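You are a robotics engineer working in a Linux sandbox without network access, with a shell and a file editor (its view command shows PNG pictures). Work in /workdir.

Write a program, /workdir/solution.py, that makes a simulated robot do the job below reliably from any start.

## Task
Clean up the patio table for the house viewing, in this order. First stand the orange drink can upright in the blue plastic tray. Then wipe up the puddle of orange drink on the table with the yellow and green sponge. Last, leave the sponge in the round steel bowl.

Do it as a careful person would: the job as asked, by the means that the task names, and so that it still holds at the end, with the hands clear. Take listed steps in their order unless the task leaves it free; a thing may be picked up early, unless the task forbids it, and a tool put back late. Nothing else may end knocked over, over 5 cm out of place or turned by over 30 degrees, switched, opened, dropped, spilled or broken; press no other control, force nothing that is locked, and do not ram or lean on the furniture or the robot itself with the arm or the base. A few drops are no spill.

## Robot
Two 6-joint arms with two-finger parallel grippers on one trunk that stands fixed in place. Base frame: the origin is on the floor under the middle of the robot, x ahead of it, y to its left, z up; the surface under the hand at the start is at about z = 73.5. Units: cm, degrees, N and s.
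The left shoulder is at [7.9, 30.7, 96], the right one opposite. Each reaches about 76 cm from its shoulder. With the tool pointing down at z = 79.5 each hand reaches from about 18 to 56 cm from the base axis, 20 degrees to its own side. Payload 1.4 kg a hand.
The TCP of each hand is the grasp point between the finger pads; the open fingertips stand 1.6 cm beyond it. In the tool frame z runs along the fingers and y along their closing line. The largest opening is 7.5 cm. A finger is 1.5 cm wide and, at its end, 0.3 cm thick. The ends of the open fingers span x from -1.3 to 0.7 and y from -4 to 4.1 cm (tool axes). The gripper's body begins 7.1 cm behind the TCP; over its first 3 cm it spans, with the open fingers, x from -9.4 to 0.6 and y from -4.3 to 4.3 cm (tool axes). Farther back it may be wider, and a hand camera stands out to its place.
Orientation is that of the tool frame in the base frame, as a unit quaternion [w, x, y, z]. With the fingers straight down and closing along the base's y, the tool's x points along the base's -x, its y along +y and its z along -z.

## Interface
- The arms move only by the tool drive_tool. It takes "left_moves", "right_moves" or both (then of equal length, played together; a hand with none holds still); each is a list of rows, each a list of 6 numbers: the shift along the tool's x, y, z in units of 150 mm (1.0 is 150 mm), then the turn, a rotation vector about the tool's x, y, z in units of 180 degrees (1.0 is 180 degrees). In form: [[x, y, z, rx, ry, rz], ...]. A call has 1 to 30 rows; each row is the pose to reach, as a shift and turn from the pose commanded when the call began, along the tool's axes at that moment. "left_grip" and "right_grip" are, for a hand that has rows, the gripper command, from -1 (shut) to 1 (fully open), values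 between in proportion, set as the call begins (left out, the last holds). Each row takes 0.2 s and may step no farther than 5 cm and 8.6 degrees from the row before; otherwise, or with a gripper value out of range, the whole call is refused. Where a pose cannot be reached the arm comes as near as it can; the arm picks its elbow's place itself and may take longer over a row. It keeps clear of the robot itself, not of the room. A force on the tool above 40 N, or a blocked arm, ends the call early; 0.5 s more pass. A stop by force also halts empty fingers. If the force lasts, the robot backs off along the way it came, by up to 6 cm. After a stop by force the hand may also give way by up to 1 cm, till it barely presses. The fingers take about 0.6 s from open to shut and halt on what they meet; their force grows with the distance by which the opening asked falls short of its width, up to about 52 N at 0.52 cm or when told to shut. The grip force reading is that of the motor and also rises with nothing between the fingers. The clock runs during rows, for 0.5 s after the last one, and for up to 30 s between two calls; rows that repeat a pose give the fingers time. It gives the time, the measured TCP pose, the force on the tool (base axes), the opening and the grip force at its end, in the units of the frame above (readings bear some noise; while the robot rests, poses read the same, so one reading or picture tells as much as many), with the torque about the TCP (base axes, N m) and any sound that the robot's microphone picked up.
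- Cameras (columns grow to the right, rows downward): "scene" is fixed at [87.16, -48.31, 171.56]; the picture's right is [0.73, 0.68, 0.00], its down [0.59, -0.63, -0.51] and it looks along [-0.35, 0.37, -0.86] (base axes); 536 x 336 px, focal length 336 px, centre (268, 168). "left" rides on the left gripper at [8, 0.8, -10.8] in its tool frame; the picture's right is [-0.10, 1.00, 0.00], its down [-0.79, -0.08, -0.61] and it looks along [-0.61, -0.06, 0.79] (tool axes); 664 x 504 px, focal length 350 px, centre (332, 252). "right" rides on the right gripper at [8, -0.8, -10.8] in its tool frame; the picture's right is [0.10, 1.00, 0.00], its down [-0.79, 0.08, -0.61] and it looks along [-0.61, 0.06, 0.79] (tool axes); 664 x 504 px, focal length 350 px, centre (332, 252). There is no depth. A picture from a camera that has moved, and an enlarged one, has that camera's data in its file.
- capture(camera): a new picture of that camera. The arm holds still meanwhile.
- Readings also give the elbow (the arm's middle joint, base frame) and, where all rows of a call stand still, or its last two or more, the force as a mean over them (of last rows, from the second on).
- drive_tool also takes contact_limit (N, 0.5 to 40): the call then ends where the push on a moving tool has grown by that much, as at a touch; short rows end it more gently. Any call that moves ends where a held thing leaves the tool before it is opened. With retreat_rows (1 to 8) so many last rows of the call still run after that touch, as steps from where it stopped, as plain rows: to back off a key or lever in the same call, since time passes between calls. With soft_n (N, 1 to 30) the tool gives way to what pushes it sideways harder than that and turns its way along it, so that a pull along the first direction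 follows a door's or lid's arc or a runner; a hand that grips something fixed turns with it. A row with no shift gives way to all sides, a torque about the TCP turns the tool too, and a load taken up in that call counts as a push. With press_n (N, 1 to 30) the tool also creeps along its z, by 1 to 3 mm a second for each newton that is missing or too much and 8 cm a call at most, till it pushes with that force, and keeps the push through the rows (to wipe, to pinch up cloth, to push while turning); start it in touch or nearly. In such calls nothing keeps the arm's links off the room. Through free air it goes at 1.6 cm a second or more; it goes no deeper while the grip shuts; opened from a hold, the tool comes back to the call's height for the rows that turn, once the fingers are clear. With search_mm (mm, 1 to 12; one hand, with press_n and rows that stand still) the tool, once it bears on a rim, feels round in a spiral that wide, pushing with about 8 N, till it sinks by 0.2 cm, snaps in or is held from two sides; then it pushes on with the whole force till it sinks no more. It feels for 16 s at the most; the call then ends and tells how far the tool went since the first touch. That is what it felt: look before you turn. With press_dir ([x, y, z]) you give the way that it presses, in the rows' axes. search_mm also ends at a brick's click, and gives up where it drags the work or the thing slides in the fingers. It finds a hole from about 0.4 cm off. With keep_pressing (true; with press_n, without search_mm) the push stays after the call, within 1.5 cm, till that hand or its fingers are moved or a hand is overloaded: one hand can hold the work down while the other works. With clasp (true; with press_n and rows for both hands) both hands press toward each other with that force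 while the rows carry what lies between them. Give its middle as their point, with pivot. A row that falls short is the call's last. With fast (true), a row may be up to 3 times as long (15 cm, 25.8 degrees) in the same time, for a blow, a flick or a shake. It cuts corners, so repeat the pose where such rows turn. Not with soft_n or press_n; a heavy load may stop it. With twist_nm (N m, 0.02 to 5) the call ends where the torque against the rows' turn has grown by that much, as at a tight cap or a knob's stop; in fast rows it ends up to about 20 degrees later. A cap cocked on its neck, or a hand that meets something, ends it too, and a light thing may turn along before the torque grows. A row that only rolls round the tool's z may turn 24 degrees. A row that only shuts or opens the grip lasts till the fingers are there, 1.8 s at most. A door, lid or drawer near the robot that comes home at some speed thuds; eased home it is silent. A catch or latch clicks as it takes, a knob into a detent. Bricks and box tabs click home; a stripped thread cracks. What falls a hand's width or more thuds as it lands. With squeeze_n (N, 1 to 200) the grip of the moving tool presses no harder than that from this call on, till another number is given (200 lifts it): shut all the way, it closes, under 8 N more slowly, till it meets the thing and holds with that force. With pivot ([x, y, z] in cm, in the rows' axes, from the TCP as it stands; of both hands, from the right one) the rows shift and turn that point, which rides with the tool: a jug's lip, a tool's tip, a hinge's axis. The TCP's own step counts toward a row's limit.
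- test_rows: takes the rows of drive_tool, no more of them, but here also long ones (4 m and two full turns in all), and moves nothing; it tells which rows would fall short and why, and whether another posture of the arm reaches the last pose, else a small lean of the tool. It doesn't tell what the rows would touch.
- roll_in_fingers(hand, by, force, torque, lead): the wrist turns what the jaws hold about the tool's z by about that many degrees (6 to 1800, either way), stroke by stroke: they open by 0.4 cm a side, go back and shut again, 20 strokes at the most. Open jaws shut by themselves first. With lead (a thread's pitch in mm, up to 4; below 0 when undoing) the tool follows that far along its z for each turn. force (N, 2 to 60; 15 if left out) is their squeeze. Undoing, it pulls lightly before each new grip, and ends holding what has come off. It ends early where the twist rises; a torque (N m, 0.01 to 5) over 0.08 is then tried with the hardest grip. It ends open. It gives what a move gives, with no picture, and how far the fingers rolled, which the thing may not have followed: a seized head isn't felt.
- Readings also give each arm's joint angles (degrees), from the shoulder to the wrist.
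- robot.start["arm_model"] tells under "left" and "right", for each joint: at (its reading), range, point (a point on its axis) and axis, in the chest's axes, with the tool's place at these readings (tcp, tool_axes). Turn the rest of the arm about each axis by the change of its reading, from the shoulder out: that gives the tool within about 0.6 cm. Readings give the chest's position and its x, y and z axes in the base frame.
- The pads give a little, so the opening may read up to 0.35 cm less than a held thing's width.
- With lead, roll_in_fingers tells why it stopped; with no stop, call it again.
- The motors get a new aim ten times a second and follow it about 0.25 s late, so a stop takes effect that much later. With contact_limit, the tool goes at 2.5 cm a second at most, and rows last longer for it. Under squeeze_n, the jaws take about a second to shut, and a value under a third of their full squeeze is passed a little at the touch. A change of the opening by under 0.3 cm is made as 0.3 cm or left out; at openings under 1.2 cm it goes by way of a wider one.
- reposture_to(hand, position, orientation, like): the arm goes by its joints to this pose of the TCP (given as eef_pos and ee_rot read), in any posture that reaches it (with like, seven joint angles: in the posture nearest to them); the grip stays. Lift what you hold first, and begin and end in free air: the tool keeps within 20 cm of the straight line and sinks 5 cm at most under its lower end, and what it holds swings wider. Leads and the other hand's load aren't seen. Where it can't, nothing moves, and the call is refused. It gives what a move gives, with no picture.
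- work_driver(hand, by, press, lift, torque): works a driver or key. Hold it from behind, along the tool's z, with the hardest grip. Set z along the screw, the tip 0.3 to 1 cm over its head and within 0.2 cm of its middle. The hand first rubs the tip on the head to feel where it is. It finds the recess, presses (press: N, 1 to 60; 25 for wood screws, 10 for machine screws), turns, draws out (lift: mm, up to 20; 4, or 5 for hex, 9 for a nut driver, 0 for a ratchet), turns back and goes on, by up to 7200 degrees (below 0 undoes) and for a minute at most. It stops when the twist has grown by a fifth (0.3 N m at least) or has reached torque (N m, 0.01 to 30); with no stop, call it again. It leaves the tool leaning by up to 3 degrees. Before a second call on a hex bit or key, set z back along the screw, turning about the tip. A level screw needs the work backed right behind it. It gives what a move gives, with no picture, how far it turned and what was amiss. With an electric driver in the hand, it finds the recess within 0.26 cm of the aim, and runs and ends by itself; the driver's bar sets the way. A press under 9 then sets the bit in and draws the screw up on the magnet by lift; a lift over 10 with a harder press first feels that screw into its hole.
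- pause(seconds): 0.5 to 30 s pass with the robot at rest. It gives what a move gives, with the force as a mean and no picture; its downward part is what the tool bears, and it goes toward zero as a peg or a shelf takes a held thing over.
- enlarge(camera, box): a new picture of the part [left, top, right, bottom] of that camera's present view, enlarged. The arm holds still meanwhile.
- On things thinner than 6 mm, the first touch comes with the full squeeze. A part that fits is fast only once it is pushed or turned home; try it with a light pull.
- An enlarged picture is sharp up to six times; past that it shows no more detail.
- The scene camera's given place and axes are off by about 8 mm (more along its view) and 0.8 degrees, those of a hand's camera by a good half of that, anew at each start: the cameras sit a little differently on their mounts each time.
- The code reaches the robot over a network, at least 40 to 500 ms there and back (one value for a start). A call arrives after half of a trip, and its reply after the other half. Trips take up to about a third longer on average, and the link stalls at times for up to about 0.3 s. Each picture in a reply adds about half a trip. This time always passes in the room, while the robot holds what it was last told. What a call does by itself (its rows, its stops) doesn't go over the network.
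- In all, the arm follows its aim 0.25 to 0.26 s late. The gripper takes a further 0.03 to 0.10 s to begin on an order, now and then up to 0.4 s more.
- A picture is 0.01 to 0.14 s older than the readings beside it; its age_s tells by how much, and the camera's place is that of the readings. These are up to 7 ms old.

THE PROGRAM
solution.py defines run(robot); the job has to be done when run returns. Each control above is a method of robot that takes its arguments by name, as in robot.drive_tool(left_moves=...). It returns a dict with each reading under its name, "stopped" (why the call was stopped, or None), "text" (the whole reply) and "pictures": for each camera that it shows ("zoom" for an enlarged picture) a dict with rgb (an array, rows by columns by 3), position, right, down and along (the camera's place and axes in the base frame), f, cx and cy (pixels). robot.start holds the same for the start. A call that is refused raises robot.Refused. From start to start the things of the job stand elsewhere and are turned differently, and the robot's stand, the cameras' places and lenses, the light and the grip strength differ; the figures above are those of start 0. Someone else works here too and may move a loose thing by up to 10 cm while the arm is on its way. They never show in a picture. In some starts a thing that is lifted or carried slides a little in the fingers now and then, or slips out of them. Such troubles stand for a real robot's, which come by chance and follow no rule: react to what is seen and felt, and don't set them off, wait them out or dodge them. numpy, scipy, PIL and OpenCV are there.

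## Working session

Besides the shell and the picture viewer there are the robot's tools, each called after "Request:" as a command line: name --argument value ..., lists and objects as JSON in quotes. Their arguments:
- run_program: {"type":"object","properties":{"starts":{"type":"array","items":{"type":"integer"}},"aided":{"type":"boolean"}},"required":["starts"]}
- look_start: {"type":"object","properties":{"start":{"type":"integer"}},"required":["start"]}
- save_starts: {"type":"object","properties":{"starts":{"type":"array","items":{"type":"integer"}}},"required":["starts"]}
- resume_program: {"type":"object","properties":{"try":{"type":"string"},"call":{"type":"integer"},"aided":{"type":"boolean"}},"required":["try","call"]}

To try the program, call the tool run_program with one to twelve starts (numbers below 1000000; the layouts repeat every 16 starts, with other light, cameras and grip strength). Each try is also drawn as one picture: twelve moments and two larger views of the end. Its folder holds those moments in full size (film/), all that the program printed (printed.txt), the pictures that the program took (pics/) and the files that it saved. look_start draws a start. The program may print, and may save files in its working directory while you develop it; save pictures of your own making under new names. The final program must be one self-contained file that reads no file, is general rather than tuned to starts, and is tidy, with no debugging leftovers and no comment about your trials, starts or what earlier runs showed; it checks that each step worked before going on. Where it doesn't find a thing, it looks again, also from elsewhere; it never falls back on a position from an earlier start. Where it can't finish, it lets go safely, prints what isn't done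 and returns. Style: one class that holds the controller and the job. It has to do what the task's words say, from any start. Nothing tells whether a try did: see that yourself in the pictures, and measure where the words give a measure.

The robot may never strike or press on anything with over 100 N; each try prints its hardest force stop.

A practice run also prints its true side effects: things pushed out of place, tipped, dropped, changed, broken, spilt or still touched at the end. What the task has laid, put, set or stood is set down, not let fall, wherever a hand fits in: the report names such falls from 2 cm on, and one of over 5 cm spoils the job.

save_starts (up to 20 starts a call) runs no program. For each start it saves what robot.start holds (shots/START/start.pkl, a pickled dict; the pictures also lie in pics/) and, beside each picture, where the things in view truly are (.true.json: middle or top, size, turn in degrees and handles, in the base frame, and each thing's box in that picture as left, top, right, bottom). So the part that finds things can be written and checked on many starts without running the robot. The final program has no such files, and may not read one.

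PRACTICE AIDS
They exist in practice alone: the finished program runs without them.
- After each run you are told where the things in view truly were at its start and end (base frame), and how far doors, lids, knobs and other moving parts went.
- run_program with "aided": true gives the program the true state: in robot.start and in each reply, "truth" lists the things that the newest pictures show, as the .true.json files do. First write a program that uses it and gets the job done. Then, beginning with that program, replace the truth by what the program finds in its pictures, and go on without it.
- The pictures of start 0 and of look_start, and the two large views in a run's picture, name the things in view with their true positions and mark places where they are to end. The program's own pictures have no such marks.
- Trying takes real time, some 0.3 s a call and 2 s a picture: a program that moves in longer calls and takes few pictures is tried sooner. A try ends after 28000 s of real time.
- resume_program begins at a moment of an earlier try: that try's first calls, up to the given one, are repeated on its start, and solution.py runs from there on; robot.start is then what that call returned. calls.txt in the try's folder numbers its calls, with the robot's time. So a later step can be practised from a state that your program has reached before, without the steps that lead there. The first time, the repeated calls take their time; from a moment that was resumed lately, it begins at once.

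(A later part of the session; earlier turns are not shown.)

```bash
cd /workdir; cat src/head.py
```

```text
"""Clear the patio table: the can into the tray, the puddle wiped up, the sponge into the bowl.

Things are found by fitting their outlines to the pictures. One Kalman filter holds their places together with the
errors of the cameras and of the hands' pose readings, so the hands are steered by where they truly are.
Units are cm, degrees and N, in the base frame.
"""
import contextlib
import itertools
import math
from types import SimpleNamespace

import cv2
import numpy as np
from scipy.spatial import cKDTree
from scipy.spatial.transform import Rotation

TABLE = 73.5
UP = np.array([0.0, 0.0, 1.0])


# ---------------------------------------------------------------- geometry

def turn(degrees):
    return cv2.Rodrigues(np.radians(degrees).astype(float))[0]


def turn_between(first, second):
    """The rotation vector, in the first frame's axes, that leads from it to the second."""
    return np.degrees(Rotation.from_matrix(first.T @ second).as_rotvec())


def heading(degrees):
    return np.array([math.cos(math.radians(degrees)), math.sin(math.radians(degrees)), 0.0])


def ramp(values, low, high):
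    return np.clip((values - low) / (high - low), 0, 1)


def ring(radius, z, count=36):
    angle = np.linspace(0, 2 * np.pi, count, endpoint=False)
    return np.c_[radius * np.cos(angle), radius * np.sin(angle), np.full(count, z)]


def lathed(*profile):
    return np.vstack([ring(radius, z) for radius, z in profile])


def slab(length, width, corner, z):
    angle = np.radians([quarter + step for quarter in (0, 90, 180, 270) for step in (0.1, 22, 45, 68, 89.9)])
    rim = np.c_[np.cos(angle), np.sin(angle)]
    return np.c_[np.sign(rim) * [length / 2 - corner, width / 2 - corner] + corner * rim, np.full(len(angle), z)]


def placed(points, pose):
    """The points of a thing that stands on the table at pose (x, y, yaw), in the base frame."""
    return points @ np.array([heading(pose[2]), heading(pose[2] + 90), UP]) + [pose[0], pose[1], TABLE]


def change_of(kind, earlier, later):
    """The shift and the turn between two poses of a thing. A turn that doesn't show doesn't count."""
    return np.r_[(later - earlier)[:2], 0 if kind in ("can", "bowl") else (later[2] - earlier[2] + 90) % 180 - 90]


def hull_of(points):
    return points[cv2.convexHull(points.astype(np.float32), returnPoints=False)[:, 0]]


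def area(polygon):
    return cv2.contourArea(polygon.astype(np.float32))


def outside(hull, points):
    """How far points lie outside a convex polygon; negative inside."""
    edge = np.roll(hull, -1, 0) - hull
    normal = np.c_[edge[:, 1], -edge[:, 0]] / (np.hypot(*edge.T)[:, None] + 1e-9)
    return (points @ normal.T - (normal * hull).sum(1)).max(-1)


# Each thing's convex body and, for the round ones, the ring that shows as an inner edge.
SHAPES = {
    "tray": [np.vstack([slab(22, 16, 2, 5.5), slab(22, 16, 2, 5.2), slab(18.8, 12.8, 1.5, 0.2)])],
    "sponge": [np.vstack([slab(9.1, 6.1, 0.7, 3.15), slab(9.1, 6.1, 0.7, 0.1)])],
    "can": [lathed((3.3, 1.0), (3.3, 9.9), (2.7, 11.45)), lathed((2.7, 11.45), (2.7, 11.2))],
    "bowl": [lathed((9.5, 0.1), (9.0, 2.0), (7.8, 5.5)), lathed((7.6, 5.5))],
}
SHAPES["tipped sponge"] = [np.vstack([slab(9.1, 3.15, 0.5, 6.1), slab(9.1, 3.15, 0.5, 0.1)])]
SHAPES["fallen can"] = [lathed((2.55, -5.75), (3.3, -4.3), (3.3, 4.3), (2.55, 5.75))[:, ::-1] + 3.3 * UP]
POSTURES = {"tray": ["tray"], "sponge": ["sponge", "tipped sponge"], "can": ["can", "fallen can"], "bowl": ["bowl"]}
TRAY_FLOOR, BOWL_FLOOR, CAN_WEIGHT = 0.4, 0.7, 3.5


# ---------------------------------------------------------------- the arms

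HANDS, OTHER = ("left", "right"), {"left": "right", "right": "left"}
BASES = {"left": np.array([6.0, 30.0, 96.0]), "right": np.array([6.0, -30.0, 96.0])}
UPPER_ARM, FOREARM, ELBOW_STEP, WRIST_LINK = 26.4, 24.5, 6.0, 7.4
HAND_ROOT = np.array([-4.4, 0.0, -16.63])
JOINT_LIMITS = np.array([[-100, -80, 30, -87.5, -87, -117], [100, 100, 172, 87.5, 87, 117]])
JOINT_RESERVE = np.array([5, 5, 10, 3, 10, 10])
STIFFNESS = np.array([80, 80, 80, 10.5, 10.5, 10.5])  # N m per radian
FRICTION = np.array([0.15, 0.7, 0.8, 0.55, 0.2, 0.15])  # degrees by which a moving joint trails its command
FINGER = np.array([[0.7, 5.16, -2.73], [0.7, 4.7, -1.61], [0.7, 4.46, -0.97], [0.7, 4.32, -0.26], [0.7, 3.98, 1.72],
                   [0.59, 3.75, 1.85], [-0.54, 3.75, 1.66], [-1.12, 3.75, 1.26], [-2.35, 3.75, -0.45]])
# Balls (x, y, z, radius) in tool axes: the fingers, then the gripper's body and the camera on its stalk.
FINGER_BALLS = np.array([[x, side * y, z, radius] for side in (-1, 1) for x, y, z, radius in (
    (-0.2, 3.9, 1.0, 0.7), (-0.8, 4.1, -1.8, 1.2), (-1.5, 4.5, -5.0, 1.9))])
BODY_BALLS = np.array([[-2, 3.2, -8.5, 2.8], [-2, -3.2, -8.5, 2.8], [-7, 3.2, -8.5, 2.8], [-7, -3.2, -8.5, 2.8],
                       [-4.4, 0, -14, 4.0], [4.5, 0, -11.5, 1.5], [8, 0, -10.8, 2.0]])


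def tool_axes(yaw, pitch, roll=0.0):
    """The tool pointing down, tipped outward by pitch toward yaw, then rolled about its fingers."""
    return turn([0, 0, yaw]) @ turn([0, 180 - pitch, 0]) @ turn([0, 0, roll])


def bearing(hand, point):
    return math.degrees(math.atan2(point[1] - BASES[hand][1], point[0] - BASES[hand][0]))


def joints(hand, tcp, rot):
    """The six joint angles for a tool pose; beyond its reach the arm is stretched straight."""
    root = tcp + rot @ HAND_ROOT
    swing = bearing(hand, root)
    out, side, root = heading(swing), heading(swing + 90), root - BASES[hand]
    pitch = math.atan2(rot[:, 2] @ out, -rot[2, 2])
    across, up = root @ out - WRIST_LINK * math.sin(pitch) - 2, root[2] + WRIST_LINK * math.cos(pitch)
    lower = math.hypot(FOREARM, ELBOW_STEP)
    bend = math.acos(min(1, (across ** 2 + up ** 2 - UPPER_ARM ** 2 - lower ** 2) / (2 * UPPER_ARM * lower)))
    shoulder = math.atan2(across, up) - math.atan2(lower * math.sin(bend), UPPER_ARM + lower * math.cos(bend))
    elbow = bend + math.atan2(ELBOW_STEP, FOREARM)
    back = -math.cos(pitch) * out - math.sin(pitch) * UP
    roll = math.atan2(-back @ rot[:, 1], back @ rot[:, 0])
    sway = math.asin(rot[:, 2] @ side)
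    return np.r_[swing, np.degrees([shoulder, elbow, math.pi - pitch - shoulder - elbow, sway, roll])]


def arm_pose(hand, angles):
    """The TCP, the tool's axes, and the places of shoulder, elbow, wrist and hand root for six joint angles."""
    out, side = heading(angles[0]), heading(angles[0] + 90)

    def leaning(degrees):
        return math.sin(math.radians(degrees)) * out + math.cos(math.radians(degrees)) * UP

    upper, lower, link = np.cumsum(angles[1:4])
    shoulder = BASES[hand] + 2 * out
    elbow = shoulder + UPPER_ARM * leaning(upper)
    wrist = elbow + FOREARM * leaning(lower) + ELBOW_STEP * leaning(lower - 90)
    root = wrist + WRIST_LINK * leaning(link)
    rot = np.c_[leaning(link + 90), side, leaning(link)] @ turn([-angles[4], 0, 0]) @ turn([0, 0, angles[5]])
    return root - rot @ HAND_ROOT, rot, np.array([shoulder, elbow, wrist, root])


def skeleton(hand, angles):
    """Points along an arm, from its shoulder to its fingers and its camera."""
    tcp, rot, places = arm_pose(hand, angles)
    corners = np.vstack([places, tcp + np.array([[-6, 0, -8.5], [0, 0, 0], [7, 0, -11]]) @ rot.T])
    return np.linspace(corners[:-1], corners[1:], 4).reshape(-1, 3)


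def arms_apart(hand, postures, other_postures):
    """Whether an arm in any of its postures keeps well clear of the other arm in any of its own."""
    mine = np.vstack([skeleton(hand, angles) for angles in postures])
    return all(cKDTree(mine).query(skeleton(OTHER[hand], angles))[0].min() > 19 for angles in other_postures)


def flex(hand, angles, force):
    """How far each soft joint has to be commanded beyond its place for the TCP to exert a force."""
    if not np.any(force):
        return 0
    tcp = arm_pose(hand, angles)[0]
    levers = np.array([arm_pose(hand, angles + step)[0] - tcp for step in np.eye(6)]) / math.radians(1) / 100
    return np.degrees(levers @ force / STIFFNESS)


def mileage(poses):
    """The way gone at each of a run of poses; a turn counts as a shift of 1 cm for each 2.2 degrees."""
    steps = [max(np.linalg.norm(b[0] - a[0]), np.linalg.norm(turn_between(a[1], b[1])) / 2.2) for a, b in zip(poses, poses[1:])]
    return np.r_[0, np.cumsum(steps)]


def eased(distance, degrees, pace):
    """Fractions of a move, one a row, that start and end gently."""
    count = math.ceil(1.4 * max(distance / pace, degrees / (2.2 * pace), 0.01))
    even = np.arange(1, count + 1) / count
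    return 0.3 * even + 0.7 * (1 - np.cos(np.pi * even)) / 2


# ---------------------------------------------------------------- pictures

# The filter's state: (x, y, yaw) of each thing, then for each camera its turn, shift, zoom (%) and barrel (%), and the
# errors of the six joints that carry it.
SLOTS = {name: np.arange(start, start + size) for name, start, size in (
    ("tray", 0, 3), ("sponge", 3, 3), ("can", 6, 3), ("bowl", 9, 3), ("scene", 12, 8), ("left", 20, 14), ("right", 34, 14))}
SLOTS.update({kind: SLOTS[thing] for thing, kinds in POSTURES.items() for kind in kinds})
FIRST_SPREAD = np.array([15, 15, 40] * 4 + [0.6] * 3 + [0.7] * 3 + [1.5, 4]
                        + [0.5, 0.5, 0.5, 0.1, 0.1, 0.25, 2, 4, 0.8, 1.3, 1.5, 3, 2.3, 3.5] * 2)
JOINT_DRIFT = np.array([0.25, 0.5, 0.6, 0.9, 0.6, 0.6])  # by how much the joints' errors change with the posture


def make_view(picture, camera):
    smooth = cv2.GaussianBlur(np.asarray(picture["rgb"], np.float32) / 255, (0, 0), 0.7)
    hsv = cv2.cvtColor(smooth, cv2.COLOR_RGB2HSV)
    hue, sat, val = hsv.transpose(2, 0, 1)
    orange = ramp(hue, 12, 18) * ramp(hue - 14 * ramp(val, 0.96, 0.99), 52, 44) * (val > 0.12)  # glare turns it yellow
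    u, _, vt = np.linalg.svd(np.array([picture["right"], picture["down"], picture["along"]], float))
    origin = np.array(picture["position"], float)
    return SimpleNamespace(
        camera=camera, hsv=hsv, log=np.log(smooth + 0.04), orange=orange * ramp(sat, 0.3, 0.6), paint=orange * ramp(sat, 0.52, 0.7),
        hidden=np.zeros(hue.shape, np.uint8), origin=origin, axes=u @ vt, pivot=origin, frame=np.eye(3), f=picture["f"],
        barrel=0.0, centre=np.array([picture["cx"], picture["cy"]]))


def corrected(view, state):
    """The view as it truly is. A hand's camera keeps its own fingers in place whatever its turn and zoom."""
    error, pivot, frame = state[SLOTS[view.camera]], view.pivot, view.frame
    if view.camera in BASES:
        pivot, frame, _ = arm_pose(view.camera, view.angles + error[8:])
    rot = frame @ turn(error[:3]) @ view.frame.T
    arm = view.origin - view.pivot
    arm = arm + error[6] / 100 * (arm @ view.axes[2]) * view.axes[2]
    return SimpleNamespace(**{**vars(view), "axes": view.axes @ rot.T, "f": view.f * (1 + error[6] / 100),
                              "origin": pivot + rot @ arm + frame @ error[3:6], "barrel": error[7] / 100})


def project(view, points):
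    local = (points - view.origin) @ view.axes.T
    flat = local[..., :2] / np.maximum(local[..., 2:], 1.0)
    return view.centre + view.f * flat * (1 - view.barrel * np.minimum(flat[..., :1] ** 2 + flat[..., 1:] ** 2, 1.5))


def on_plane(view, pixels, z):
    flat = (pixels - view.centre) / view.f
    rays = np.c_[flat * (1 + view.barrel * (flat ** 2).sum(1, keepdims=True)), np.ones(len(pixels))] @ view.axes
    return view.origin + rays * ((z - view.origin[2]) / np.minimum(rays[:, 2:], -1e-3))


def sample(image, pixels):
    column = np.clip(pixels[..., 0], 0, image.shape[1] - 1).astype(int)
    row = np.clip(pixels[..., 1], 0, image.shape[0] - 1).astype(int)
    return image[row, column]


def colours(view, pixels):
    return cv2.remap(view.log, (pixels - 0.5).astype(np.float32), None, cv2.INTER_LINEAR)


def visible(view, pixels):
    return (pixels > 0).all(-1) & (pixels < view.hidden.shape[::-1]).all(-1) & (sample(view.hidden, pixels) == 0)


def in_range(view, points):
    """Points before the robot that the view sees closely or steeply enough to measure."""
    away = np.linalg.norm((points - view.origin)[..., :2], axis=-1)
    steep = view.origin[2] - TABLE > (0.2 if view.camera == "scene" else 0.4) * away
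    return (steep | (away < 32)) & (points[..., 0] > 15) & (points[..., 0] < 105) & (abs(points[..., 1]) < 70)


def stencil(view, pixels, margin=0):
    image = np.zeros_like(view.hidden)
    hull = np.clip(hull_of(pixels), -9999, 9999).astype(np.int32)
    cv2.fillPoly(image, [hull], 1)
    if margin:
        cv2.polylines(image, [hull], True, 1, 2 * margin)
    return image


def mount_offset(view):
    """The shift of a hand's camera, in tool axes, that brings the open fingers' outline onto its picture."""
    camera = SimpleNamespace(**{**vars(view), "origin": view.frame.T @ (view.origin - view.pivot), "axes": view.axes @ view.frame})
    points, normals = [], []
    for side in (-1, 1):
        line = FINGER * [1, side, 1]
        for a, b in zip(line, line[1:]):
            du, dv = project(camera, b) - project(camera, a)
            length = math.hypot(du, dv)
            count = int(length / 4) + 2
            points += [a + (b - a) * (i + 0.5) / count for i in range(count)]
            normals += [(-side * dv / length, side * du / length)] * count
    grey = cv2.GaussianBlur(view.log.mean(2), (0, 0), 0.7)
    slope = np.dstack([cv2.Sobel(grey, -1, 1, 0), cv2.Sobel(grey, -1, 0, 1)]) / 8
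    slope /= np.linalg.norm(slope, axis=2, keepdims=True) + 0.03
    best = np.zeros(3)
    for across, ahead, counts in ((1.5, 2.0, (43, 17)), (0.1, 0.3, (9, 9))):
        lateral, depth = np.linspace(-across, across, counts[0]), np.linspace(-ahead, ahead, counts[1])
        shifts = best + np.stack(np.meshgrid(lateral, lateral, depth), -1).reshape(-1, 3) @ camera.axes
        best = shifts[(sample(slope, project(camera, np.array(points) - shifts[:, None])) * normals).sum((1, 2)).argmax()]
    return best


def gripper_parts(width):
    """Convex pieces of the gripper as its own camera sees it, in tool axes."""
    parts = [np.array([[x, y, z] for y in (-6.2, 6.2) for x, z in ((0.7, -6), (0.7, -9), (-9, -6))])]
    root = np.vstack([FINGER[[0, 2, 8]], [[0.7, 6.2, -4.7], [0.7, 6.2, -6.6], [-7, 3.75, -6.6]]])
    for side in (-1, 1):
        parts += [(part + [0, (width - 7.5) / 2, 0]) * [1, side, 1] for part in (FINGER[2:], root)]
    return parts


def outline_of(view, kind, part, state):
    return hull_of(project(corrected(view, state), placed(SHAPES[kind][part], state[SLOTS[kind]])))


def misfit(view, kind, part, points, state):
    """Distances of edge points from the outline of a thing's part, in units of their expected scatter."""
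    scatter = math.hypot(0.7, 0.08 * view.f / np.linalg.norm(view.origin - placed(4 * UP, state[SLOTS[kind]])))
    return outside(outline_of(view, kind, part, state), points) / scatter


def adjust(mean, cov, view, edges, start=None, softnesses=(20, 10, 5, 3, 2, 1.5, 1.5)):
    """Iterated, outlier-tolerant Kalman update from the edges (kind, part, points) found in one view."""
< truncated lines 312-380 >

def likeness(view, kind, feet, axis=UP):
    """How well the picture shows the can or the bowl with its foot on each of these points; about 1 for a match."""
    above = (view.origin - feet) @ axis
    toward = view.origin - feet - above[:, None] * axis
    toward /= np.linalg.norm(toward, axis=1, keepdims=True) + 1e-6

    def spots(radius, angles, heights):
        angle, z = (grid.ravel()[:, None] for grid in np.meshgrid(np.radians(angles), heights))
        around = np.cos(angle) * toward[:, None] + np.sin(angle) * np.cross(axis, toward)[:, None]
        return project(view, feet[:, None] + radius * around + z * axis)

    def mean(values, pixels, unseen):
        return np.where(visible(view, pixels), values, unseen).mean(1)

    def contrast(inner, outer):
        step = np.linalg.norm(sample(view.log, inner) - sample(view.log, outer), axis=2)
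        return mean(ramp(step, 0.08, 0.45), outer, 0.35)

    def orange(pixels, unseen):
        return mean(sample(view.orange, pixels), pixels, unseen)

    def blueness(pixels):
        return sample(view.log[..., 2], pixels) - sample(view.log[..., 1], pixels)

    def paint(pixels):
        return sample(view.paint, pixels) * visible(view, pixels)

    sides, heights = (-90, 90), np.linspace(1.5, 9.5, 7)
    if kind == "fallen can":  # whatever its label shows, it has a band of paint round each end
        front = np.linspace(-70, 70, 9)
        bands = np.hstack([spots(3.2, front, [1.3]), spots(3.2, front, [10.2])])
        table = np.median(sample(view.log, spots(5, sides, heights)), axis=1, keepdims=True)
        skin = spots(3.3, front, heights)
        body = mean(ramp(np.linalg.norm(sample(view.log, skin) - table, axis=2), 0.2, 0.7), skin, 0.3)
        ends = sum(np.minimum(paint(spots(2.6, front, [z])), paint(spots(3.4, front, [z]))).mean(1) for z in (-0.1, 11.6))
        flanks = spots(4, sides, heights)
        outline = contrast(spots(2.9, sides, heights), spots(3.8, sides, heights))
        return (0.15 * orange(bands, 0.3) + 0.4 * paint(bands).mean(1) + 0.3 * body + 0.45 * outline
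                - 0.3 * (ends + orange(flanks, 0) + paint(flanks).mean(1)))
    if kind == "can":
        shoulder = orange(spots(3.2, np.linspace(-75, 75, 11), [10.1]), 0.3)
        body = orange(spots(3.3, np.linspace(-70, 70, 7), [1.3, 3, 5, 7]), 0.2)
        flanks = orange(spots(4.1, sides, np.linspace(1.5, 11.5, 6)), 0)
        lid = orange(spots(1.6, np.arange(0, 360, 45), [11.7]), 0) * (above > 14)
        outline = contrast(spots(2.9, sides, heights), spots(3.9, sides, heights))
        spill = paint(spots(3.7, np.linspace(-70, 70, 7), [0.3, -1.0])).mean(1)
        return 0.5 * shoulder + 0.2 * body + 0.45 * outline - 0.5 * (flanks + lid + spill)
    circle, front = np.arange(0, 360, 15), np.linspace(-90, 90, 11)
    inside = np.hstack([spots(3, circle[::4], [5.5]), spots(6, circle[::2], [5.5]), spots(8.6, front, [3.5])])
    around = np.hstack([spots(11, front, [0]), spots(9.8, front + 180, [5.5])])
    steel = mean(ramp(blueness(inside) - np.percentile(blueness(around), 35, axis=1)[:, None], 0, 0.1), inside, 0.3)
    bare = mean(ramp(np.median(blueness(inside), axis=1)[:, None] - blueness(around), 0, 0.1), around, 0.3)
    coloured = mean(ramp(sample(view.hsv[..., 1], inside), 0.28, 0.4), inside, 0.05)
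    return 0.35 * steel + 0.35 * bare + 0.45 * contrast(spots(6.9, circle, [5.5]), spots(8.5, circle, [5.5])) - coloured


def along(outline):
    """Evenly spaced points of a convex outline, and their normals."""
    closed = np.vstack([outline, outline[:1]])
    length = np.r_[0, np.cumsum(np.hypot(*np.diff(closed, axis=0).T))]
    marks = np.linspace(0, length[-1], 60, endpoint=False)
    points = np.c_[np.interp(marks, length, closed[:, 0]), np.interp(marks, length, closed[:, 1])]
    normal = (np.roll(points, -1, 0) - np.roll(points, 1, 0))[:, ::-1] * [1, -1]
    return points[:, None], (normal / (np.linalg.norm(normal, axis=1, keepdims=True) + 1e-9))[:, None]


def snapped(view, outline, reach, outermost):
    """The strongest colour edges within reach pixels of an outline. An outermost edge has no can's paint beyond it."""
    points, normal = along(outline)
    steps = np.arange(-reach, reach + 0.01, 0.5)
    lines = points + steps[:, None] * normal
    strength = np.linalg.norm(colours(view, lines + normal) - colours(view, lines - normal), axis=2)
    if outermost:
        strength *= 1 - 0.9 * np.max([sample(view.paint, lines + step * normal) for step in (2.5, 2.5 + reach / 2)], axis=0)
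    pick = np.arange(len(lines)), (strength / (strength + 0.25) * (1 - 0.3 * (steps / reach) ** 2)).argmax(1)
    return lines[pick][visible(view, lines).all(1) & (strength[pick] > 0.07)]


def crispness(view, outline, reach):
    """The share of an outline along which the picture has an edge that runs the same way."""
    points, normal = along(outline)
    lines = points + np.linspace(-reach, reach, 5)[:, None] * normal
    across, lengthwise = (np.linalg.norm(colours(view, lines + step) - colours(view, lines - step), axis=2).mean(1)
                          for step in (normal, normal[..., ::-1] * [1, -1]))
    return np.where(visible(view, points[:, 0]), ramp(across / (lengthwise + 0.015), 1.2, 3), 0.4).mean()


def standing_guesses(view, kind, mean, cov, region):
    """States to fit the standing can or the bowl from: near its last place, and where the picture looks most like it."""
    seen, slot = corrected(view, mean), SLOTS[kind]
    feet = np.stack(np.meshgrid(np.arange(15, 105.0), np.arange(-70, 70.0), TABLE), -1).reshape(-1, 3)
    feet = feet[region(feet) & in_range(seen, feet) & visible(seen, project(seen, feet + 6 * UP))]
    if not len(feet):
        return
    feet = np.vstack([feet + lift * UP for lift in ([0] if view.camera == "scene" else [-1.6, -0.8, 0, 0.8, 1.6])])
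    scores, last, seeds = likeness(seen, kind, feet), placed(np.zeros(3), mean[slot]), []
    if np.linalg.norm(feet - last, axis=1).min() < 2:
        seeds.append((last, 2.0))
        for hull, points in blobs(view, kind) if kind == "can" else ():
            outline = outline_of(view, kind, 0, mean)
            if outside(outline, hull.mean(0)) < 0 and 0.4 < area(hull) / area(outline) < 2:
                yield adjust(*loosened(mean, cov, kind, mean[slot]), view, [(kind, 0, points)])[0]
    floor = max(0.45, scores.max() - 0.2)
    while len(seeds) < 5 and scores.max() > floor:
        seeds.append((feet[scores.argmax()], 0.75))
        scores[np.linalg.norm(feet - seeds[-1][0], axis=1) < 3] = 0
    cube = np.stack(np.meshgrid(*[np.linspace(-1, 1, 9)] * 3), -1).reshape(-1, 3)
    for foot, size in seeds:
        for near in (size * cube, size / 4 * cube):
            foot = foot + near[(likeness(seen, kind, foot + near) - 0.02 * np.linalg.norm(near, axis=1)).argmax()]
        state = mean.copy()
        state[slot[:2]] = foot[:2]
        state[SLOTS[view.camera][3:6]] -= (foot[2] - TABLE) * view.frame[2]
        yield state


def fallen_guesses(view, kind, mean, cov, region):
    """States to fit the fallen can from: where the picture looks most like it, with one end on something orange."""
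    seen, slot = corrected(view, mean), SLOTS[kind]
    ends = np.stack(np.meshgrid(np.arange(15, 105.0), np.arange(-70, 70.0), TABLE + 3.3), -1).reshape(-1, 3)
    pixels = project(seen, ends + 3 * (seen.origin - ends) / np.linalg.norm(seen.origin - ends, axis=1, keepdims=True))
    ends = ends[region(ends) & in_range(seen, ends) & (sample(view.paint, pixels) * visible(seen, pixels) > 0.2)]

    def best_of(middles, yaws):
        scores = np.array([likeness(seen, kind, middles - 5.75 * heading(yaw), heading(yaw)) for yaw in yaws])
        row, column = np.unravel_index((scores - 0.05 * abs(middles[:, 2] - TABLE - 3.3)).argmax(), scores.shape)
        return scores[row, column], yaws[row], middles[column]

    seeds = sorted((best_of(ends - 4.5 * heading(yaw), [yaw]) for yaw in range(0, 360, 12) if len(ends)), key=lambda fit: -fit[0])
    if seeds:
        seeds.insert(0, (1, mean[slot][2], placed(3.3 * UP, mean[slot])))
    cube = np.stack(np.meshgrid(*[np.linspace(-1, 1, 5)] * 3), -1).reshape(-1, 3)
    for _ in range(6):
        if not seeds or seeds[0][0] < 0.45:
            return
        _, yaw, middle = seeds[0]
        seeds = [seed for seed in seeds if np.linalg.norm(seed[2] - middle) > 3 or abs(heading(seed[1]) @ heading(yaw)) < 0.85]
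        for size in (1.2, 0.5):
            score, yaw, middle = best_of(middle + size * cube, yaw + size * np.arange(-8, 9, 4))
        view.notes.append(f"dense {score:.2f} 0 {middle.round(1)} {yaw:.0f} sc0")  # DEBUG
        for shift in (-0.9, 0, 0.9) if score > 0.65 else ():
            state = mean.copy()
            state[slot] = *(middle + shift * heading(yaw))[:2], yaw
            state[SLOTS[view.camera][3:6]] -= (middle[2] - TABLE - 3.3) * view.frame[2]
            yield state


def lid_vote(view, pose):
    """A vector toward the fallen can's lid, longer for a nearer view. Paint covers its neck, but not its foot: the nearer end tells."""
    middle = placed(3.3 * UP, pose)
    eye = view.origin - middle
    end = heading(pose[2]) * np.sign(eye @ heading(pose[2]))
    toward = eye - (eye @ end) * end
    around = np.array([turn(angle * end) @ toward for angle in range(-70, 71, 10)]) / np.linalg.norm(toward)
    pixels = project(view, middle + 5.05 * end + 2.9 * around)
    return end * ((sample(view.orange, pixels) - 0.35) * visible(view, pixels)).mean() / max(25, np.linalg.norm(eye)) ** 2


def round_sightings(view, kind, mean, cov, region):
    """Fits of the can or the bowl to the edges in the picture, as (match, state, spread, edges)."""
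    slot, fallen, painted = SLOTS[kind], kind == "fallen can", kind in POSTURES["can"]

    def foot_and_axis(pose):
        return (placed(np.array([-5.75, 0, 3.3]), pose), heading(pose[2])) if fallen else (placed(np.zeros(3), pose), UP)

    for state in (fallen_guesses if fallen else standing_guesses)(view, kind, mean, cov, region):
        prior, (foot, axis) = loosened(mean, cov, kind, state[slot]), foot_and_axis(state[slot])
        eye = corrected(view, state).origin - foot
        scale, parts = view.f / np.linalg.norm(eye - 5 * axis), range(1 if fallen or painted and eye @ axis < 13 else 2)
        for reach in (0.7, 0.5, 0.3, 0.3):
            found = [snapped(view, outline_of(view, kind, part, state), max(2, round(reach * scale)), painted and not part)
                     for part in parts]
            edges = [(kind, part, found[part]) for part in parts if len(found[part]) >= 8]
            state, spread = adjust(*prior, view, edges, state, (4, 1.5))
        if edges:
            foot, axis = foot_and_axis(state[slot])
            alike = likeness(corrected(view, state), kind, foot[None], axis)[0]
            crisp = np.mean([crispness(view, outline_of(view, kind, part, state), 1 + 0.1 * scale) for part in parts])
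            rim, normal = along(outline_of(view, kind, 0, state))
            beyond = rim + (2 + scale * np.array([[0.2], [0.6]])) * normal
            leak = (sample(view.paint, beyond) * visible(view, beyond)).max(1).mean() * painted
            yield 0.5 * alike + 0.6 * crisp - 0.6 * leak, state, spread, edges


def sighting(view, kind, mean, cov, last_kind):
    """The best convincing match for a thing in one posture, or None. It takes more to believe in a change."""
    slot, camera, best = SLOTS[kind], SLOTS[view.camera], None

    def region(points):
        return np.linalg.norm(points[..., :2] - mean[slot][:2], axis=-1) < (17 if last_kind else np.inf)

    fits = round_sightings if kind in ("bowl", *POSTURES["can"]) else blob_sightings
    for match, state, spread, edges in fits(view, kind, mean, cov, region):
        agree = (abs(np.concatenate([misfit(view, *edge, state) for edge in edges])) < 1.5).mean()
        strain = (state - mean)[camera] @ np.linalg.solve(cov[np.ix_(camera, camera)], (state - mean)[camera])
        outline = outline_of(view, kind, 0, state)
        shown = (stencil(view, outline) > view.hidden).sum() / (area(outline) + 1)
        change = change_of(kind, mean[slot], state[slot])
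        slack = 0.3 + 0.01 * np.linalg.norm(view.origin - placed(UP, state[slot]))
        doubt = (cov + spread)[np.ix_(slot, slot)] + np.diag([slack, slack, 4]) ** 2
        moved = kind != last_kind or change @ np.linalg.solve(doubt, change) > 10
        score = match + 0.4 * agree - 0.01 * strain - 0.15 * moved - 0.05 * (kind != last_kind and kind not in POSTURES)
        view.notes.append(f"{kind.replace(' ', '_')} m{match:.2f} a{agree:.2f} st{strain:.1f} sh{shown:.2f} mv{int(moved)} sc{score:.2f} {state[slot].round(1)}")  # DEBUG
        if score > 0.88 and shown > (0.6 if moved else 0.25) and (best is None or score > best.score):
            best = SimpleNamespace(kind=kind, score=score, state=state, edges=edges, moved=moved, yaw=state[slot][2] - change[2])
    return best


def slippage(first, second, body, down):
    """The drop and the tilt of a held can that best match its label in two views from its hand. Body and down are in tool axes."""
    foot, shoulder, neck = body.reshape(3, -1, 3)
    facing = ((shoulder.mean(0) - shoulder) @ ((first.origin - first.pivot) @ first.frame)).argsort()[:9]
    skin = np.vstack([np.linspace(foot, shoulder, 45, endpoint=False), np.linspace(shoulder, neck, 9)])[:, facing]

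    def pattern(view, points):
        pixels = project(view, view.pivot + points @ view.frame.T)
        shown = visible(view, pixels)[..., None]
        return np.diff(sample(cv2.GaussianBlur(view.log, (0, 0), 3), pixels), axis=1) * (shown[:, 1:] & shown[:, :-1])

    guesses = list(itertools.product(np.arange(0, 4.5, 0.1), (0, 4, -4, 8, -8, 12, -12)))
    after = pattern(second, np.array([(skin + drop * down) @ turn([0, tilt, 0]) for drop, tilt in guesses]))
    return guesses[((pattern(first, skin[None]) * after).sum((1, 2, 3)) / np.sqrt((after ** 2).sum((1, 2, 3)) + 1e-9)).argmax()]


def wet_patches(view, middle, reach):
    """The orange patches on a square of the table, each as an array of points, and the share of it in sight."""
    cells = np.stack(np.meshgrid(*(centre + np.arange(-reach, reach, 0.25) for centre in middle[:2]), TABLE), -1)[:, :, 0]
    pixels = project(view, cells)
    shown = visible(view, pixels) & in_range(view, cells)
    if shown.sum() < 500:
        return [], cells[shown]
    colour = colours(view, pixels)
    red, green, blue = np.moveaxis(colour - np.median(colour[shown], axis=0), 2, 0)
    wet = shown & (red - green > 0.1) & (green - blue > 0.03) & (red > 0.1) & (sample(view.hsv[..., 0], pixels) > 17)
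    count, labels, stats, _ = cv2.connectedComponentsWithStats(cv2.morphologyEx(wet.astype(np.uint8), cv2.MORPH_OPEN, np.ones((2, 2))))
    return [cells[labels == label] for label in range(1, count) if stats[label, cv2.CC_STAT_AREA] >= 5], cells[shown]
```

```bash
cd /workdir; sed -n 308,384p src/head.py
```

```text
def adjust(mean, cov, view, edges, start=None, softnesses=(20, 10, 5, 3, 2, 1.5, 1.5)):
    """Iterated, outlier-tolerant Kalman update from the edges (kind, part, points) found in one view."""
    prior, state = np.linalg.inv(cov), np.array(mean if start is None else start)
    for softness in softnesses:
        info, slope = prior.copy(), prior @ (state - mean)
        for kind, part, points in edges:
            error = misfit(view, kind, part, points, state)
            jacobian = np.zeros((len(error), len(state)))
            for index in (*SLOTS[kind], *SLOTS[view.camera]):
                nudged = state.copy()
                nudged[index] += 0.02
                jacobian[:, index] = (misfit(view, kind, part, points, nudged) - error) / 0.02
            weight = min(0.25, 10 / len(error)) / (1 + (error / softness) ** 2)
            info += jacobian.T @ (jacobian * weight[:, None])
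            slope += jacobian.T @ (weight * error)
        state -= np.linalg.solve(info, slope)
    return state, np.linalg.inv(info)


def loosened(mean, cov, kind, pose):
    """The estimate with all knowledge of one thing dropped, starting afresh from pose."""
    mean, cov, slot = mean.copy(), cov.copy(), SLOTS[kind]
    mean[slot], cov[slot], cov[:, slot] = pose, 0, 0
    cov[slot, slot] = FIRST_SPREAD[slot] ** 2
    return mean, cov


def colour_masks(view, kind):
    """Where the picture has a thing's colours, by several measures of how strong they have to be."""
    hue, sat, val = view.hsv.transpose(2, 0, 1)
    if kind == "tray":
        masks = [(hue > 212) & (hue < 250) & (sat > least) for least in (0.35, 0.5)]
    elif kind in POSTURES["sponge"]:
        masks = [(hue > 43) & (hue < 170) & (sat > np.where(hue > 92, green, yellow))
                 for green, yellow in ((0.22, 0.39), (0.29, 0.46), (0.29, 0.53), (0.13, 0.46))]
    else:
        masks = [view.orange > 0.5, view.paint > 0.5]
    return [cv2.morphologyEx((mask & (val > 0.1)) * (1 - view.hidden), cv2.MORPH_CLOSE, np.ones((3, 3))) for mask in masks]


def blobs(view, kind):
    """The blobs of a thing's colour, each as its convex outline and the points of its own border on that outline."""
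    blind = cv2.dilate(view.hidden, np.ones((5, 5)))
    blind[:3] = blind[-3:] = blind[:, :3] = blind[:, -3:] = 1
    for mask in colour_masks(view, kind):
        for contour in cv2.findContours(mask, cv2.RETR_EXTERNAL, cv2.CHAIN_APPROX_NONE)[0]:
            if area(contour) >= 40:
                border = contour[:, 0] + 0.5
                border += 0.3 * np.sign(border - border.mean(0))
                hull = hull_of(border)
                points = border[(outside(hull, border) > -1.5) & (sample(blind, border) == 0)]
                if len(points) >= 15:
                    yield hull, points[::max(1, len(points) // 50)]


def blob_sightings(view, kind, mean, cov, region):
    """Fits of an oblong thing to the blobs of its colour, as (match, state, spread, edges)."""
    seen, body = corrected(view, mean), SHAPES[kind][0]
    for hull, points in blobs(view, kind):
        middle = on_plane(seen, hull.mean(0)[None], TABLE + body[:, 2].mean())[0]
        size = area(hull) / (area(hull_of(project(seen, placed(body, middle)))) + 1)
        if not (in_range(seen, middle) and region(middle) and 0.2 < size < 3):
            continue
        edges, flat = [(kind, 0, points)], on_plane(seen, hull, TABLE + body[:, 2].max())[:, :2].astype(np.float32)
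        starts = [[*middle[:2], yaw] for yaw in cv2.minAreaRect(flat)[2] + np.arange(0, 180, 45)]
        if outside(outline_of(view, kind, 0, mean), hull.mean(0)) < 0:
            starts.append(mean[SLOTS[kind]])
        for start in starts:
            state, spread = adjust(*loosened(mean, cov, kind, start), view, edges)
            expected, covered = (stencil(view, shape) > view.hidden for shape in (outline_of(view, kind, 0, state), hull))
            yield (expected & covered).sum() / max(1, (expected | covered).sum()) - 0.1, state, spread, edges


def likeness(view, kind, feet, axis=UP):
    """How well the picture shows the can or the bowl with its foot on each of these points; about 1 for a match."""
```

```bash
cd /workdir; sed -n 1,330p src/job.py
```

```text
# ---------------------------------------------------------------- the job

SWERVES = (0, 15, -15, 30, -30, 45, -45, 60, -60, 75, -75)
WATCHING = (22, 20, 30)  # swing, pitch and reach of a hand that watches the table
WIPING_FORCE, DRAGGING_FORCE = 4.5, 3.0
CARRY_HEIGHT, CARRY_PACE = 2.5, 1.3
PITCHES = {"can": [*range(40, 85, 5), 30, 20], "sponge": range(10, 55, 5)}
# Ways to stand the can in the tray, the safest first: (risk, offset along the tray, offset across it, tilt, swerve, stretch).
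LANDINGS = sorted(((length / 3.5) ** 4 + abs(length) / 20 + (width / 1.1) ** 2 + tilt / 3 + abs(swerve) / 30 + stretch / 5,
                   length, width, tilt, swerve, stretch) for length, width, tilt, swerve, stretch in itertools.product(
    (0, 1.5, -1.5, 3, -3, 4.2, -4.2, 5, -5, 5.8, -5.8), np.arange(-5, 6) * 0.65, (0, 4, 8, 12), SWERVES[:5], (0, 6)))
# Holds on the fallen can, the best first: (lean of the fingers toward its foot, side of the camera).
HOLDS = list(itertools.product((45, 35, 55, 25, 10, -5, -20, -35, -50), (1, -1)))
BEAM = hull_of(np.array([[-10.0, -45], [18, -45], [18, 45], [-10, 45]]))


class TableClearer:
    """The controller and the job. A step that goes wrong raises RuntimeError and is tried again from a fresh look."""

    def __init__(self, robot):
        self.robot, self.reading = robot, robot.start
        self.state, self.cov = np.zeros(len(FIRST_SPREAD)), np.diag(FIRST_SPREAD ** 2)
        self.known, self.doubted = {}, set(POSTURES)  # the posture of each thing on the table; those to look for
        self.postures, self.lid = dict(POSTURES), np.zeros(3)  # the postures to reckon with; the way a fallen can's lid points
        self.puddle, self.wet, self.ground = None, None, None
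        self.arms, self.tried = {}, []
        for hand in HANDS:
            tcp, rot = self.measured(hand)
            view = make_view(robot.start["pictures"][hand], hand)
            self.arms[hand] = SimpleNamespace(held=None, lens=rot.T @ (view.origin - tcp), lens_axes=view.axes @ rot,
                                              offsets=[], looked_from=joints(hand, tcp, rot))
            self.resync(hand)

    # ------------------------------------------------------------ moving

    def measured(self, hand):
        w, x, y, z = self.reading[hand + "_ee_rot"]
        return np.array(self.reading[hand + "_eef_pos"], float), Rotation.from_quat([x, y, z, w]).as_matrix()

    def posed(self, hand, angles):
        """Where the tool truly is at these joint readings."""
        return arm_pose(hand, angles + self.state[SLOTS[hand]][8:])[:2]

    def tool(self, hand):
        return self.posed(hand, joints(hand, *self.measured(hand)))

    def angles_for(self, hand, tcp, rot):
        """The joint readings at which the tool truly has this pose."""
        return joints(hand, tcp, rot) - self.state[SLOTS[hand]][8:]

    def resync(self, hand):
        """Take the measured pose for the commanded one, as the robot does after a stop."""
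        arm = self.arms[hand]
        arm.command = self.measured(hand)
        arm.aim, arm.lead, arm.trim, arm.force = joints(hand, *arm.command), np.zeros(6), np.zeros(6), np.zeros(3)
        arm.adrift = True

    def pin(self, hand):
        """After a stop the robot's command is known only roughly, as the arm sags from it. Set it outright, in free air."""
        arm = self.arms[hand]
        if arm.adrift:
            orientation = np.roll(Rotation.from_matrix(arm.command[1]).as_quat(), 1).tolist()
            with contextlib.suppress(self.robot.Refused):
                self.reading = self.robot.reposture_to(hand=hand, position=arm.command[0].tolist(), orientation=orientation)
                arm.adrift = False

    def send(self, hand, poses, **options):
        """Command a run of poses, in as many rows and calls as it takes."""
        arm, steps = self.arms[hand], []
        for (start, start_rot), (end, end_rot) in zip([arm.command, *poses], poses):
            swing = turn_between(start_rot, end_rot)
            count = math.ceil(max(np.linalg.norm(end - start) / 4.8, np.linalg.norm(swing) / 8.2, 0.01))
            steps += [(start + (end - start) * (i + 1) / count, start_rot @ turn(swing * (i + 1) / count)) for i in range(count)]
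        for first in range(0, len(steps), 30):
            (origin, axes), chunk = arm.command, steps[first:first + 30]
            rows = [np.r_[axes.T @ (tcp - origin) / 15, turn_between(axes, rot) / 180].tolist() for tcp, rot in chunk]
            self.reading = self.robot.drive_tool(**{hand + "_moves": rows}, **options)
            arm.command = chunk[-1]
            if self.reading["stopped"] or "out of reach" in self.reading["text"]:
                self.resync(hand)
                raise RuntimeError(f"the {hand} arm stopped: {self.reading['stopped'] or 'it cannot get there'}")
            if arm.held and not self.gripping(hand):
                self.reading = self.robot.pause(seconds=0.5)
                if not self.gripping(hand):
                    raise RuntimeError(f"the {arm.held.thing} slipped from the fingers")

    def follow(self, hand, path, push=(0, 0, 0)):
        """Follow a path of joint angles, commanding ahead by the joints' friction, the load and the wanted push."""
        arm, poses = self.arms[hand], []
        force = np.array(push, float) + (arm.held.weight if arm.held else 0) * UP
        for angles in path:
            arm.lead = np.clip(arm.lead + 2 * (angles - arm.aim), -FRICTION, FRICTION)
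            arm.trim = arm.trim * np.exp(-abs(angles - arm.aim) / 6)
            arm.force = arm.force + np.clip(force - arm.force, -1.5, 1.5)
            arm.aim = angles
            command = angles + arm.lead + arm.trim + flex(hand, angles, arm.force)
            poses.append(arm_pose(hand, np.clip(command, *JOINT_LIMITS))[:2])
        self.send(hand, poses + poses[-1:])

    def aimed(self, hand):
        return self.posed(hand, self.arms[hand].aim)

    def slide(self, hand, tcp, rot, pace=1.5, push=(0, 0, 0)):
        """Move in a straight line."""
        start, start_rot = self.aimed(hand)
        swing = turn_between(start_rot, rot)
        shares = eased(max(np.linalg.norm(tcp - start), 2 * pace * np.any(push)), np.linalg.norm(swing), pace)
        self.follow(hand, [self.angles_for(hand, start + share * (tcp - start), start_rot @ turn(share * swing)) for share in shares], push)

    def route(self, hand, tcp, rot, pace=3.0, until="there"):
        """Joint angles that swing the arm to a pose, rising over whatever is in the way.

        It goes until it is "there", or only until it is "above" the pose, or only until it would have to "rise".
        """
        arm, obstacles = self.arms[hand], self.obstacles()
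        start, goal = arm.aim, self.angles_for(hand, tcp, rot)
        way = [self.posed(hand, start + share * (goal - start)) for share in np.linspace(0, 1, 41)]
        way = [(np.r_[place[:2], z], axes) for (place, axes), z in zip(way, np.linspace(way[0][0][2], tcp[2], 41))]
        marks = mileage(way)
        lifts = np.array([self.intrusion(*pose, obstacles, arm.held, margin=2.6 if arm.held else 1.6) for pose in way])
        if arm.held:
            lifts = np.maximum(lifts, [TABLE + 1.5 - (place + arm.held.points @ axes.T)[:, 2].min() for place, axes in way])
        lifts = np.maximum((lifts - abs(marks - marks[:, None])).max(1), 0)
        if until == "rise":
            lifts = lifts[:max(1, np.argmax(np.r_[lifts, np.inf] > 0.3))]
        way = [way[0], *((place + lift * UP, axes) for (place, axes), lift in zip(way, lifts)), *way[-1:] * (until == "there")]
        angles = np.array([self.angles_for(hand, *pose) for pose in way])
        steps = np.maximum(np.diff(mileage(way)), abs(np.diff(angles, axis=0)[:, 1:3]).max(1) / 1.3) + 1e-6
        if arm.held:  # what is carried stays high no longer than it must
            steps /= 1 + ramp(np.array([place[2] for place, _ in way[1:]]) - tcp[2], 0.5, 2.5)
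        marks = np.r_[0, np.cumsum(steps)]
        stops = marks[-1] * eased(marks[-1], 0, pace)
        return np.array([np.interp(stops, marks, joint) for joint in angles.T]).T

    def travel(self, hand, tcp, rot, **options):
        """Follow the route to a pose. The other arm makes way if it has to."""
        self.pin(hand)
        path, other = self.route(hand, tcp, rot, **options), OTHER[hand]
        if not arms_apart(hand, path, [self.arms[other].aim]):
            self.rest(other, *WATCHING, clear_of=path)
        self.follow(hand, path)

    def settle(self, hand, within=0.5, across=0.5):
        """Trim the command till the tool, hanging free, is where it is aimed. Across counts along the fingers' closing line."""
        arm = self.arms[hand]
        for _ in range(4):
            (tcp, rot), (goal, goal_rot, _) = self.measured(hand), arm_pose(hand, arm.aim)
            askew = np.linalg.norm(turn_between(rot, goal_rot))
            if np.linalg.norm(goal - tcp) < within and abs((goal - tcp) @ rot[:, 1]) < across and askew < 4 * within:
                return
            arm.trim = np.clip(arm.trim + 0.8 * (arm.aim - joints(hand, tcp, rot)), -3, 3)
            self.follow(hand, [arm.aim])

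    def set_fingers(self, hand, width, squeeze=None):
        options = {hand + "_grip": width / 3.75 - 1, **({"squeeze_n": squeeze} if squeeze else {})}
        self.send(hand, [self.arms[hand].command], **options)

    def gripping(self, hand):
        return self.reading[hand + "_grip_width"] > 1.5 and self.reading[hand + "_grasp_force"] > 1.0

    def take(self, hand, thing, pitch, squeeze, widths):
        """Shut the fingers on a thing, check the grip, note how the thing sits in the hand and lift it off the table."""
        self.set_fingers(hand, 0, squeeze)
        self.send(hand, [self.arms[hand].command] * 2)
        if not (self.gripping(hand) and widths[0] < self.reading[hand + "_grip_width"] < widths[1]):
            raise RuntimeError(f"the fingers missed the {thing}")
        tcp, rot = self.tool(hand)
        self.arms[hand].held = SimpleNamespace(
            thing=thing, kind=self.known[thing], points=(self.body(thing) - tcp) @ rot, pitch=pitch, height=tcp[2] - TABLE,
            origin=(tcp, rot), weight=CAN_WEIGHT * (thing == "can"), view=self.view(hand) if thing == "can" else None)
        del self.known[thing]
        tcp, rot = self.aimed(hand)
        self.slide(hand, tcp + CARRY_HEIGHT * UP, rot, pace=0.6)

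    def set_down(self, hand, tcp, rot):
        """Lower the held thing to a pose and on till it rests. Tells how far above the pose it came to rest."""
        weight = self.arms[hand].held.weight
        self.slide(hand, tcp + 1.2 * UP, rot)
        for depth in (0.5, 1.5, 2.5, 3.5):
            before = self.tool(hand)[0][2]
            self.slide(hand, tcp - 0.3 * depth * UP, rot, pace=0.6, push=-min(weight + 1, depth + weight / 2) * UP)
            if depth > 0.5 and before - self.tool(hand)[0][2] < 0.25:
                break
        return self.tool(hand)[0][2] - tcp[2]

    def let_go(self, hand):
        """Relax the arm where it stands, so that it doesn't spring, and open the fingers."""
        arm, (tcp, rot) = self.arms[hand], self.tool(hand)
        if arm.held:
            thing = arm.held.thing
            self.state, self.cov = loosened(self.state, self.cov, thing, [*tcp[:2], math.degrees(math.atan2(-rot[0, 1], rot[1, 1]))])
            self.cov[SLOTS[thing], SLOTS[thing]] = 1, 1, 25
            self.known[thing] = arm.held.kind
            self.doubted.add(thing)
        arm.held, arm.aim, arm.lead, arm.force = None, joints(hand, *self.measured(hand)), np.zeros(6), np.zeros(3)
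        self.follow(hand, [arm.aim] * 2)
        self.set_fingers(hand, 7.5)

    def put_down(self, hand, tcp, rot):
        """Carry the held thing to a free place on the table and leave it there."""
        tcp = np.r_[tcp[:2], TABLE + self.arms[hand].held.height]
        self.travel(hand, tcp + CARRY_HEIGHT * UP, rot, pace=CARRY_PACE, until="above")
        self.set_down(hand, tcp, rot)
        self.let_go(hand)
        self.slide(hand, tcp - 7 * rot[:, 2] + UP, rot)

    def rest(self, hand, swing=-20, pitch=0, reach=22, clear_of=None):
        """Hold the hand high near its own shoulder, swung inward by swing, or by less where the other arm needs the room."""
        arm, others = self.arms[hand], [self.arms[OTHER[hand]].aim] if clear_of is None else clear_of
        for yaw in np.arange(swing, -85, -12) * (1 if hand == "right" else -1):
            tcp, rot = BASES[hand] + reach * heading(yaw) + (2 + pitch / 5) * UP, tool_axes(yaw, pitch)
            angles = joints(hand, tcp, rot)
            if arms_apart(hand, [angles], others):
                break
        if abs(angles - arm.aim).max() > 1:
            self.follow(hand, self.route(hand, *self.posed(hand, angles)))
        self.pin(hand)

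    # ------------------------------------------------------------ room to move

    def place(self, kind):
        return self.state[SLOTS[kind]]

    def body(self, kind):
        return placed(SHAPES[self.known[kind]][0], self.place(kind))

    def shift_since(self, thing, earlier):
        """How far a thing's ends are from where they were at an earlier pose."""
        return np.linalg.norm(change_of(self.known[thing], earlier, self.place(thing)) * [1, 1, 0.1])

    def obstacles(self, but=()):
        """Upright prisms (footprint, top) round the things on the table and the robot's own beam."""
        things = [self.body(kind) for kind in self.known if kind not in but]
        return [(hull_of(points[:, :2]), points[:, 2].max()) for points in things] + [(BEAM, 84.5)]

    @staticmethod
    def intrusion(tcp, rot, obstacles, held=None, margin=1.0, fingers=True):
        """By how much the hand, with what it holds, would have to rise to clear the obstacles by margin."""
        balls = [BODY_BALLS, *[FINGER_BALLS] * fingers]
        if held:
            balls.append(np.c_[held.points[::2], np.zeros(len(held.points[::2]))])
        balls = np.vstack(balls)
        centres, radii = tcp + balls[:, :3] @ rot.T, balls[:, 3] + margin
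        lift = (TABLE + radii - centres[:, 2])[:len(BODY_BALLS)].max()
        for footprint, top in obstacles:
            gap = np.maximum(outside(footprint, centres[:, :2]), 0)
            near = gap < radii
            if near.any():
                lift = max(lift, (top + np.sqrt(radii[near] ** 2 - gap[near] ** 2) - centres[near, 2]).max())
        return lift

    def reaches(self, hand, tcp, rot, stretch=0):
        """Whether a pose leaves the joints some reserve. Stretch lets the elbow straighten by so many degrees more."""
        angles = self.angles_for(hand, tcp, rot) + [0, 0, stretch, 0, 0, 0]
        in_limits = (angles > JOINT_LIMITS[0] + JOINT_RESERVE).all() and (angles < JOINT_LIMITS[1] - JOINT_RESERVE).all()
        return in_limits and np.linalg.norm((tcp + rot @ BODY_BALLS[-1, :3] - BASES[hand])[:2]) > 11.5

    def fits(self, hand, tcp, rot, obstacles, **options):
        return self.reaches(hand, tcp, rot) and self.intrusion(tcp, rot, obstacles, **options) <= 0

    def free_spots(self, room, near):
        """Dry points of the table that have this much room round them, the nearest first."""
        spots = np.stack(np.meshgrid(np.arange(20, 90, 3.0), np.arange(-69, 70, 3.0), TABLE), -1).reshape(-1, 3)
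        spots = spots[outside(self.ground, spots[:, :2]) < -1.5]
        for footprint in [footprint for footprint, _ in self.obstacles()] + [hull_of(self.puddle[:, :2])]:
            spots = spots[outside(footprint, spots[:, :2]) > room]
        return spots[np.linalg.norm(spots[:, :2] - near[:2], axis=1).argsort()]

    def regrip(self, hand, serves):
        """Put the held thing down where it can be taken again by a hand, and at a pitch, that serves better."""
        held = self.arms[hand].held
        grasp = self.can_grasp if held.thing == "can" else self.sponge_grasp
        takers = [(taker, pitch) for pitch in PITCHES[held.thing] for taker in HANDS if serves(taker, pitch)]
        for spot, (taker, pitch) in itertools.product(self.free_spots(5.5, self.tool(hand)[0]), takers):
            pose = np.r_[spot[:2], bearing(taker, spot)]
            mine = grasp(hand, held.pitch, pose)
            if mine and all(grasp(taker, pitch, pose + shift * heading(pose[2])) for shift in (-2, 2)):
                self.put_down(hand, *mine)
                self.rest(hand)
                raise RuntimeError(f"the {held.thing} has been put down for a better grip")

    # ------------------------------------------------------------ looking

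    def view(self, camera, around=None):
        """A new picture, enlarged round some points if they are given, with the arms and their loads masked out."""
        if around is None:
            view = make_view(self.robot.capture(camera=camera)["pictures"][camera], camera)
        else:
            whole = make_view(self.robot.start["pictures"][camera], camera)
            pixels, size = project(corrected(whole, self.state), around), np.array(whole.hidden.shape[::-1])
            half = size * min(0.5, max(0.1, (np.ptp(pixels, axis=0) / size).max() / 2))
            middle = np.clip((pixels.min(0) + pixels.max(0)) / 2, half, size - half)
            box = np.r_[middle - half, middle + half].round().astype(int).tolist()
            view = make_view(self.robot.enlarge(camera=camera, box=box)["pictures"]["zoom"], camera)
        if camera in HANDS:
            self.mount(view)
        seen = corrected(view, self.state)
        for hand, arm in self.arms.items():
            tcp, rot = self.tool(hand)
            if hand != camera:
                if arm.held:
                    view.hidden |= stencil(view, project(seen, tcp + 1.2 * arm.held.points @ rot.T), 3)
                links = [BASES[hand] - 14 * UP, *arm_pose(hand, joints(hand, *self.measured(hand)))[2], tcp + rot @ [-2, 0, -3.5]]
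                ball = lathed((3.8, -3.8), (5.4, 0), (3.8, 3.8))
                for a, b in [*zip(links, links[1:]), (links[-1], tcp + rot @ [4, 0, -11])]:
                    if min((a - seen.origin) @ seen.axes[2], (b - seen.origin) @ seen.axes[2]) > 7:
                        view.hidden |= stencil(view, project(seen, np.vstack([a + ball, b + ball])))
        view.notes = []  # DEBUG
        return view

    def mount(self, view):
        """Tie a hand camera's view to its tool, calibrated on the open fingers, and mask the gripper."""
        arm, width = self.arms[view.camera], self.reading[view.camera + "_grip_width"]
        view.pivot, view.frame = self.measured(view.camera)[0], view.axes.T @ arm.lens_axes
        view.origin = view.pivot + view.frame @ arm.lens
        if width > 7.4 and len(arm.offsets) < 5:
            arm.offsets.append(mount_offset(view))
        if arm.offsets:
            view.origin = view.origin + view.frame @ np.median(arm.offsets, axis=0)
        for part in gripper_parts(width):
            view.hidden |= stencil(view, project(view, view.pivot + part @ view.frame.T), 6)
        self.drift(view)

    def drift(self, view):
        arm, slot = self.arms[view.camera], SLOTS[view.camera][8:]
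        view.angles = joints(view.camera, view.pivot, view.frame)
        self.cov[slot, slot] += JOINT_DRIFT ** 2 * min(1.5, np.linalg.norm(view.angles - arm.looked_from) / 50)
        arm.looked_from = view.angles
```

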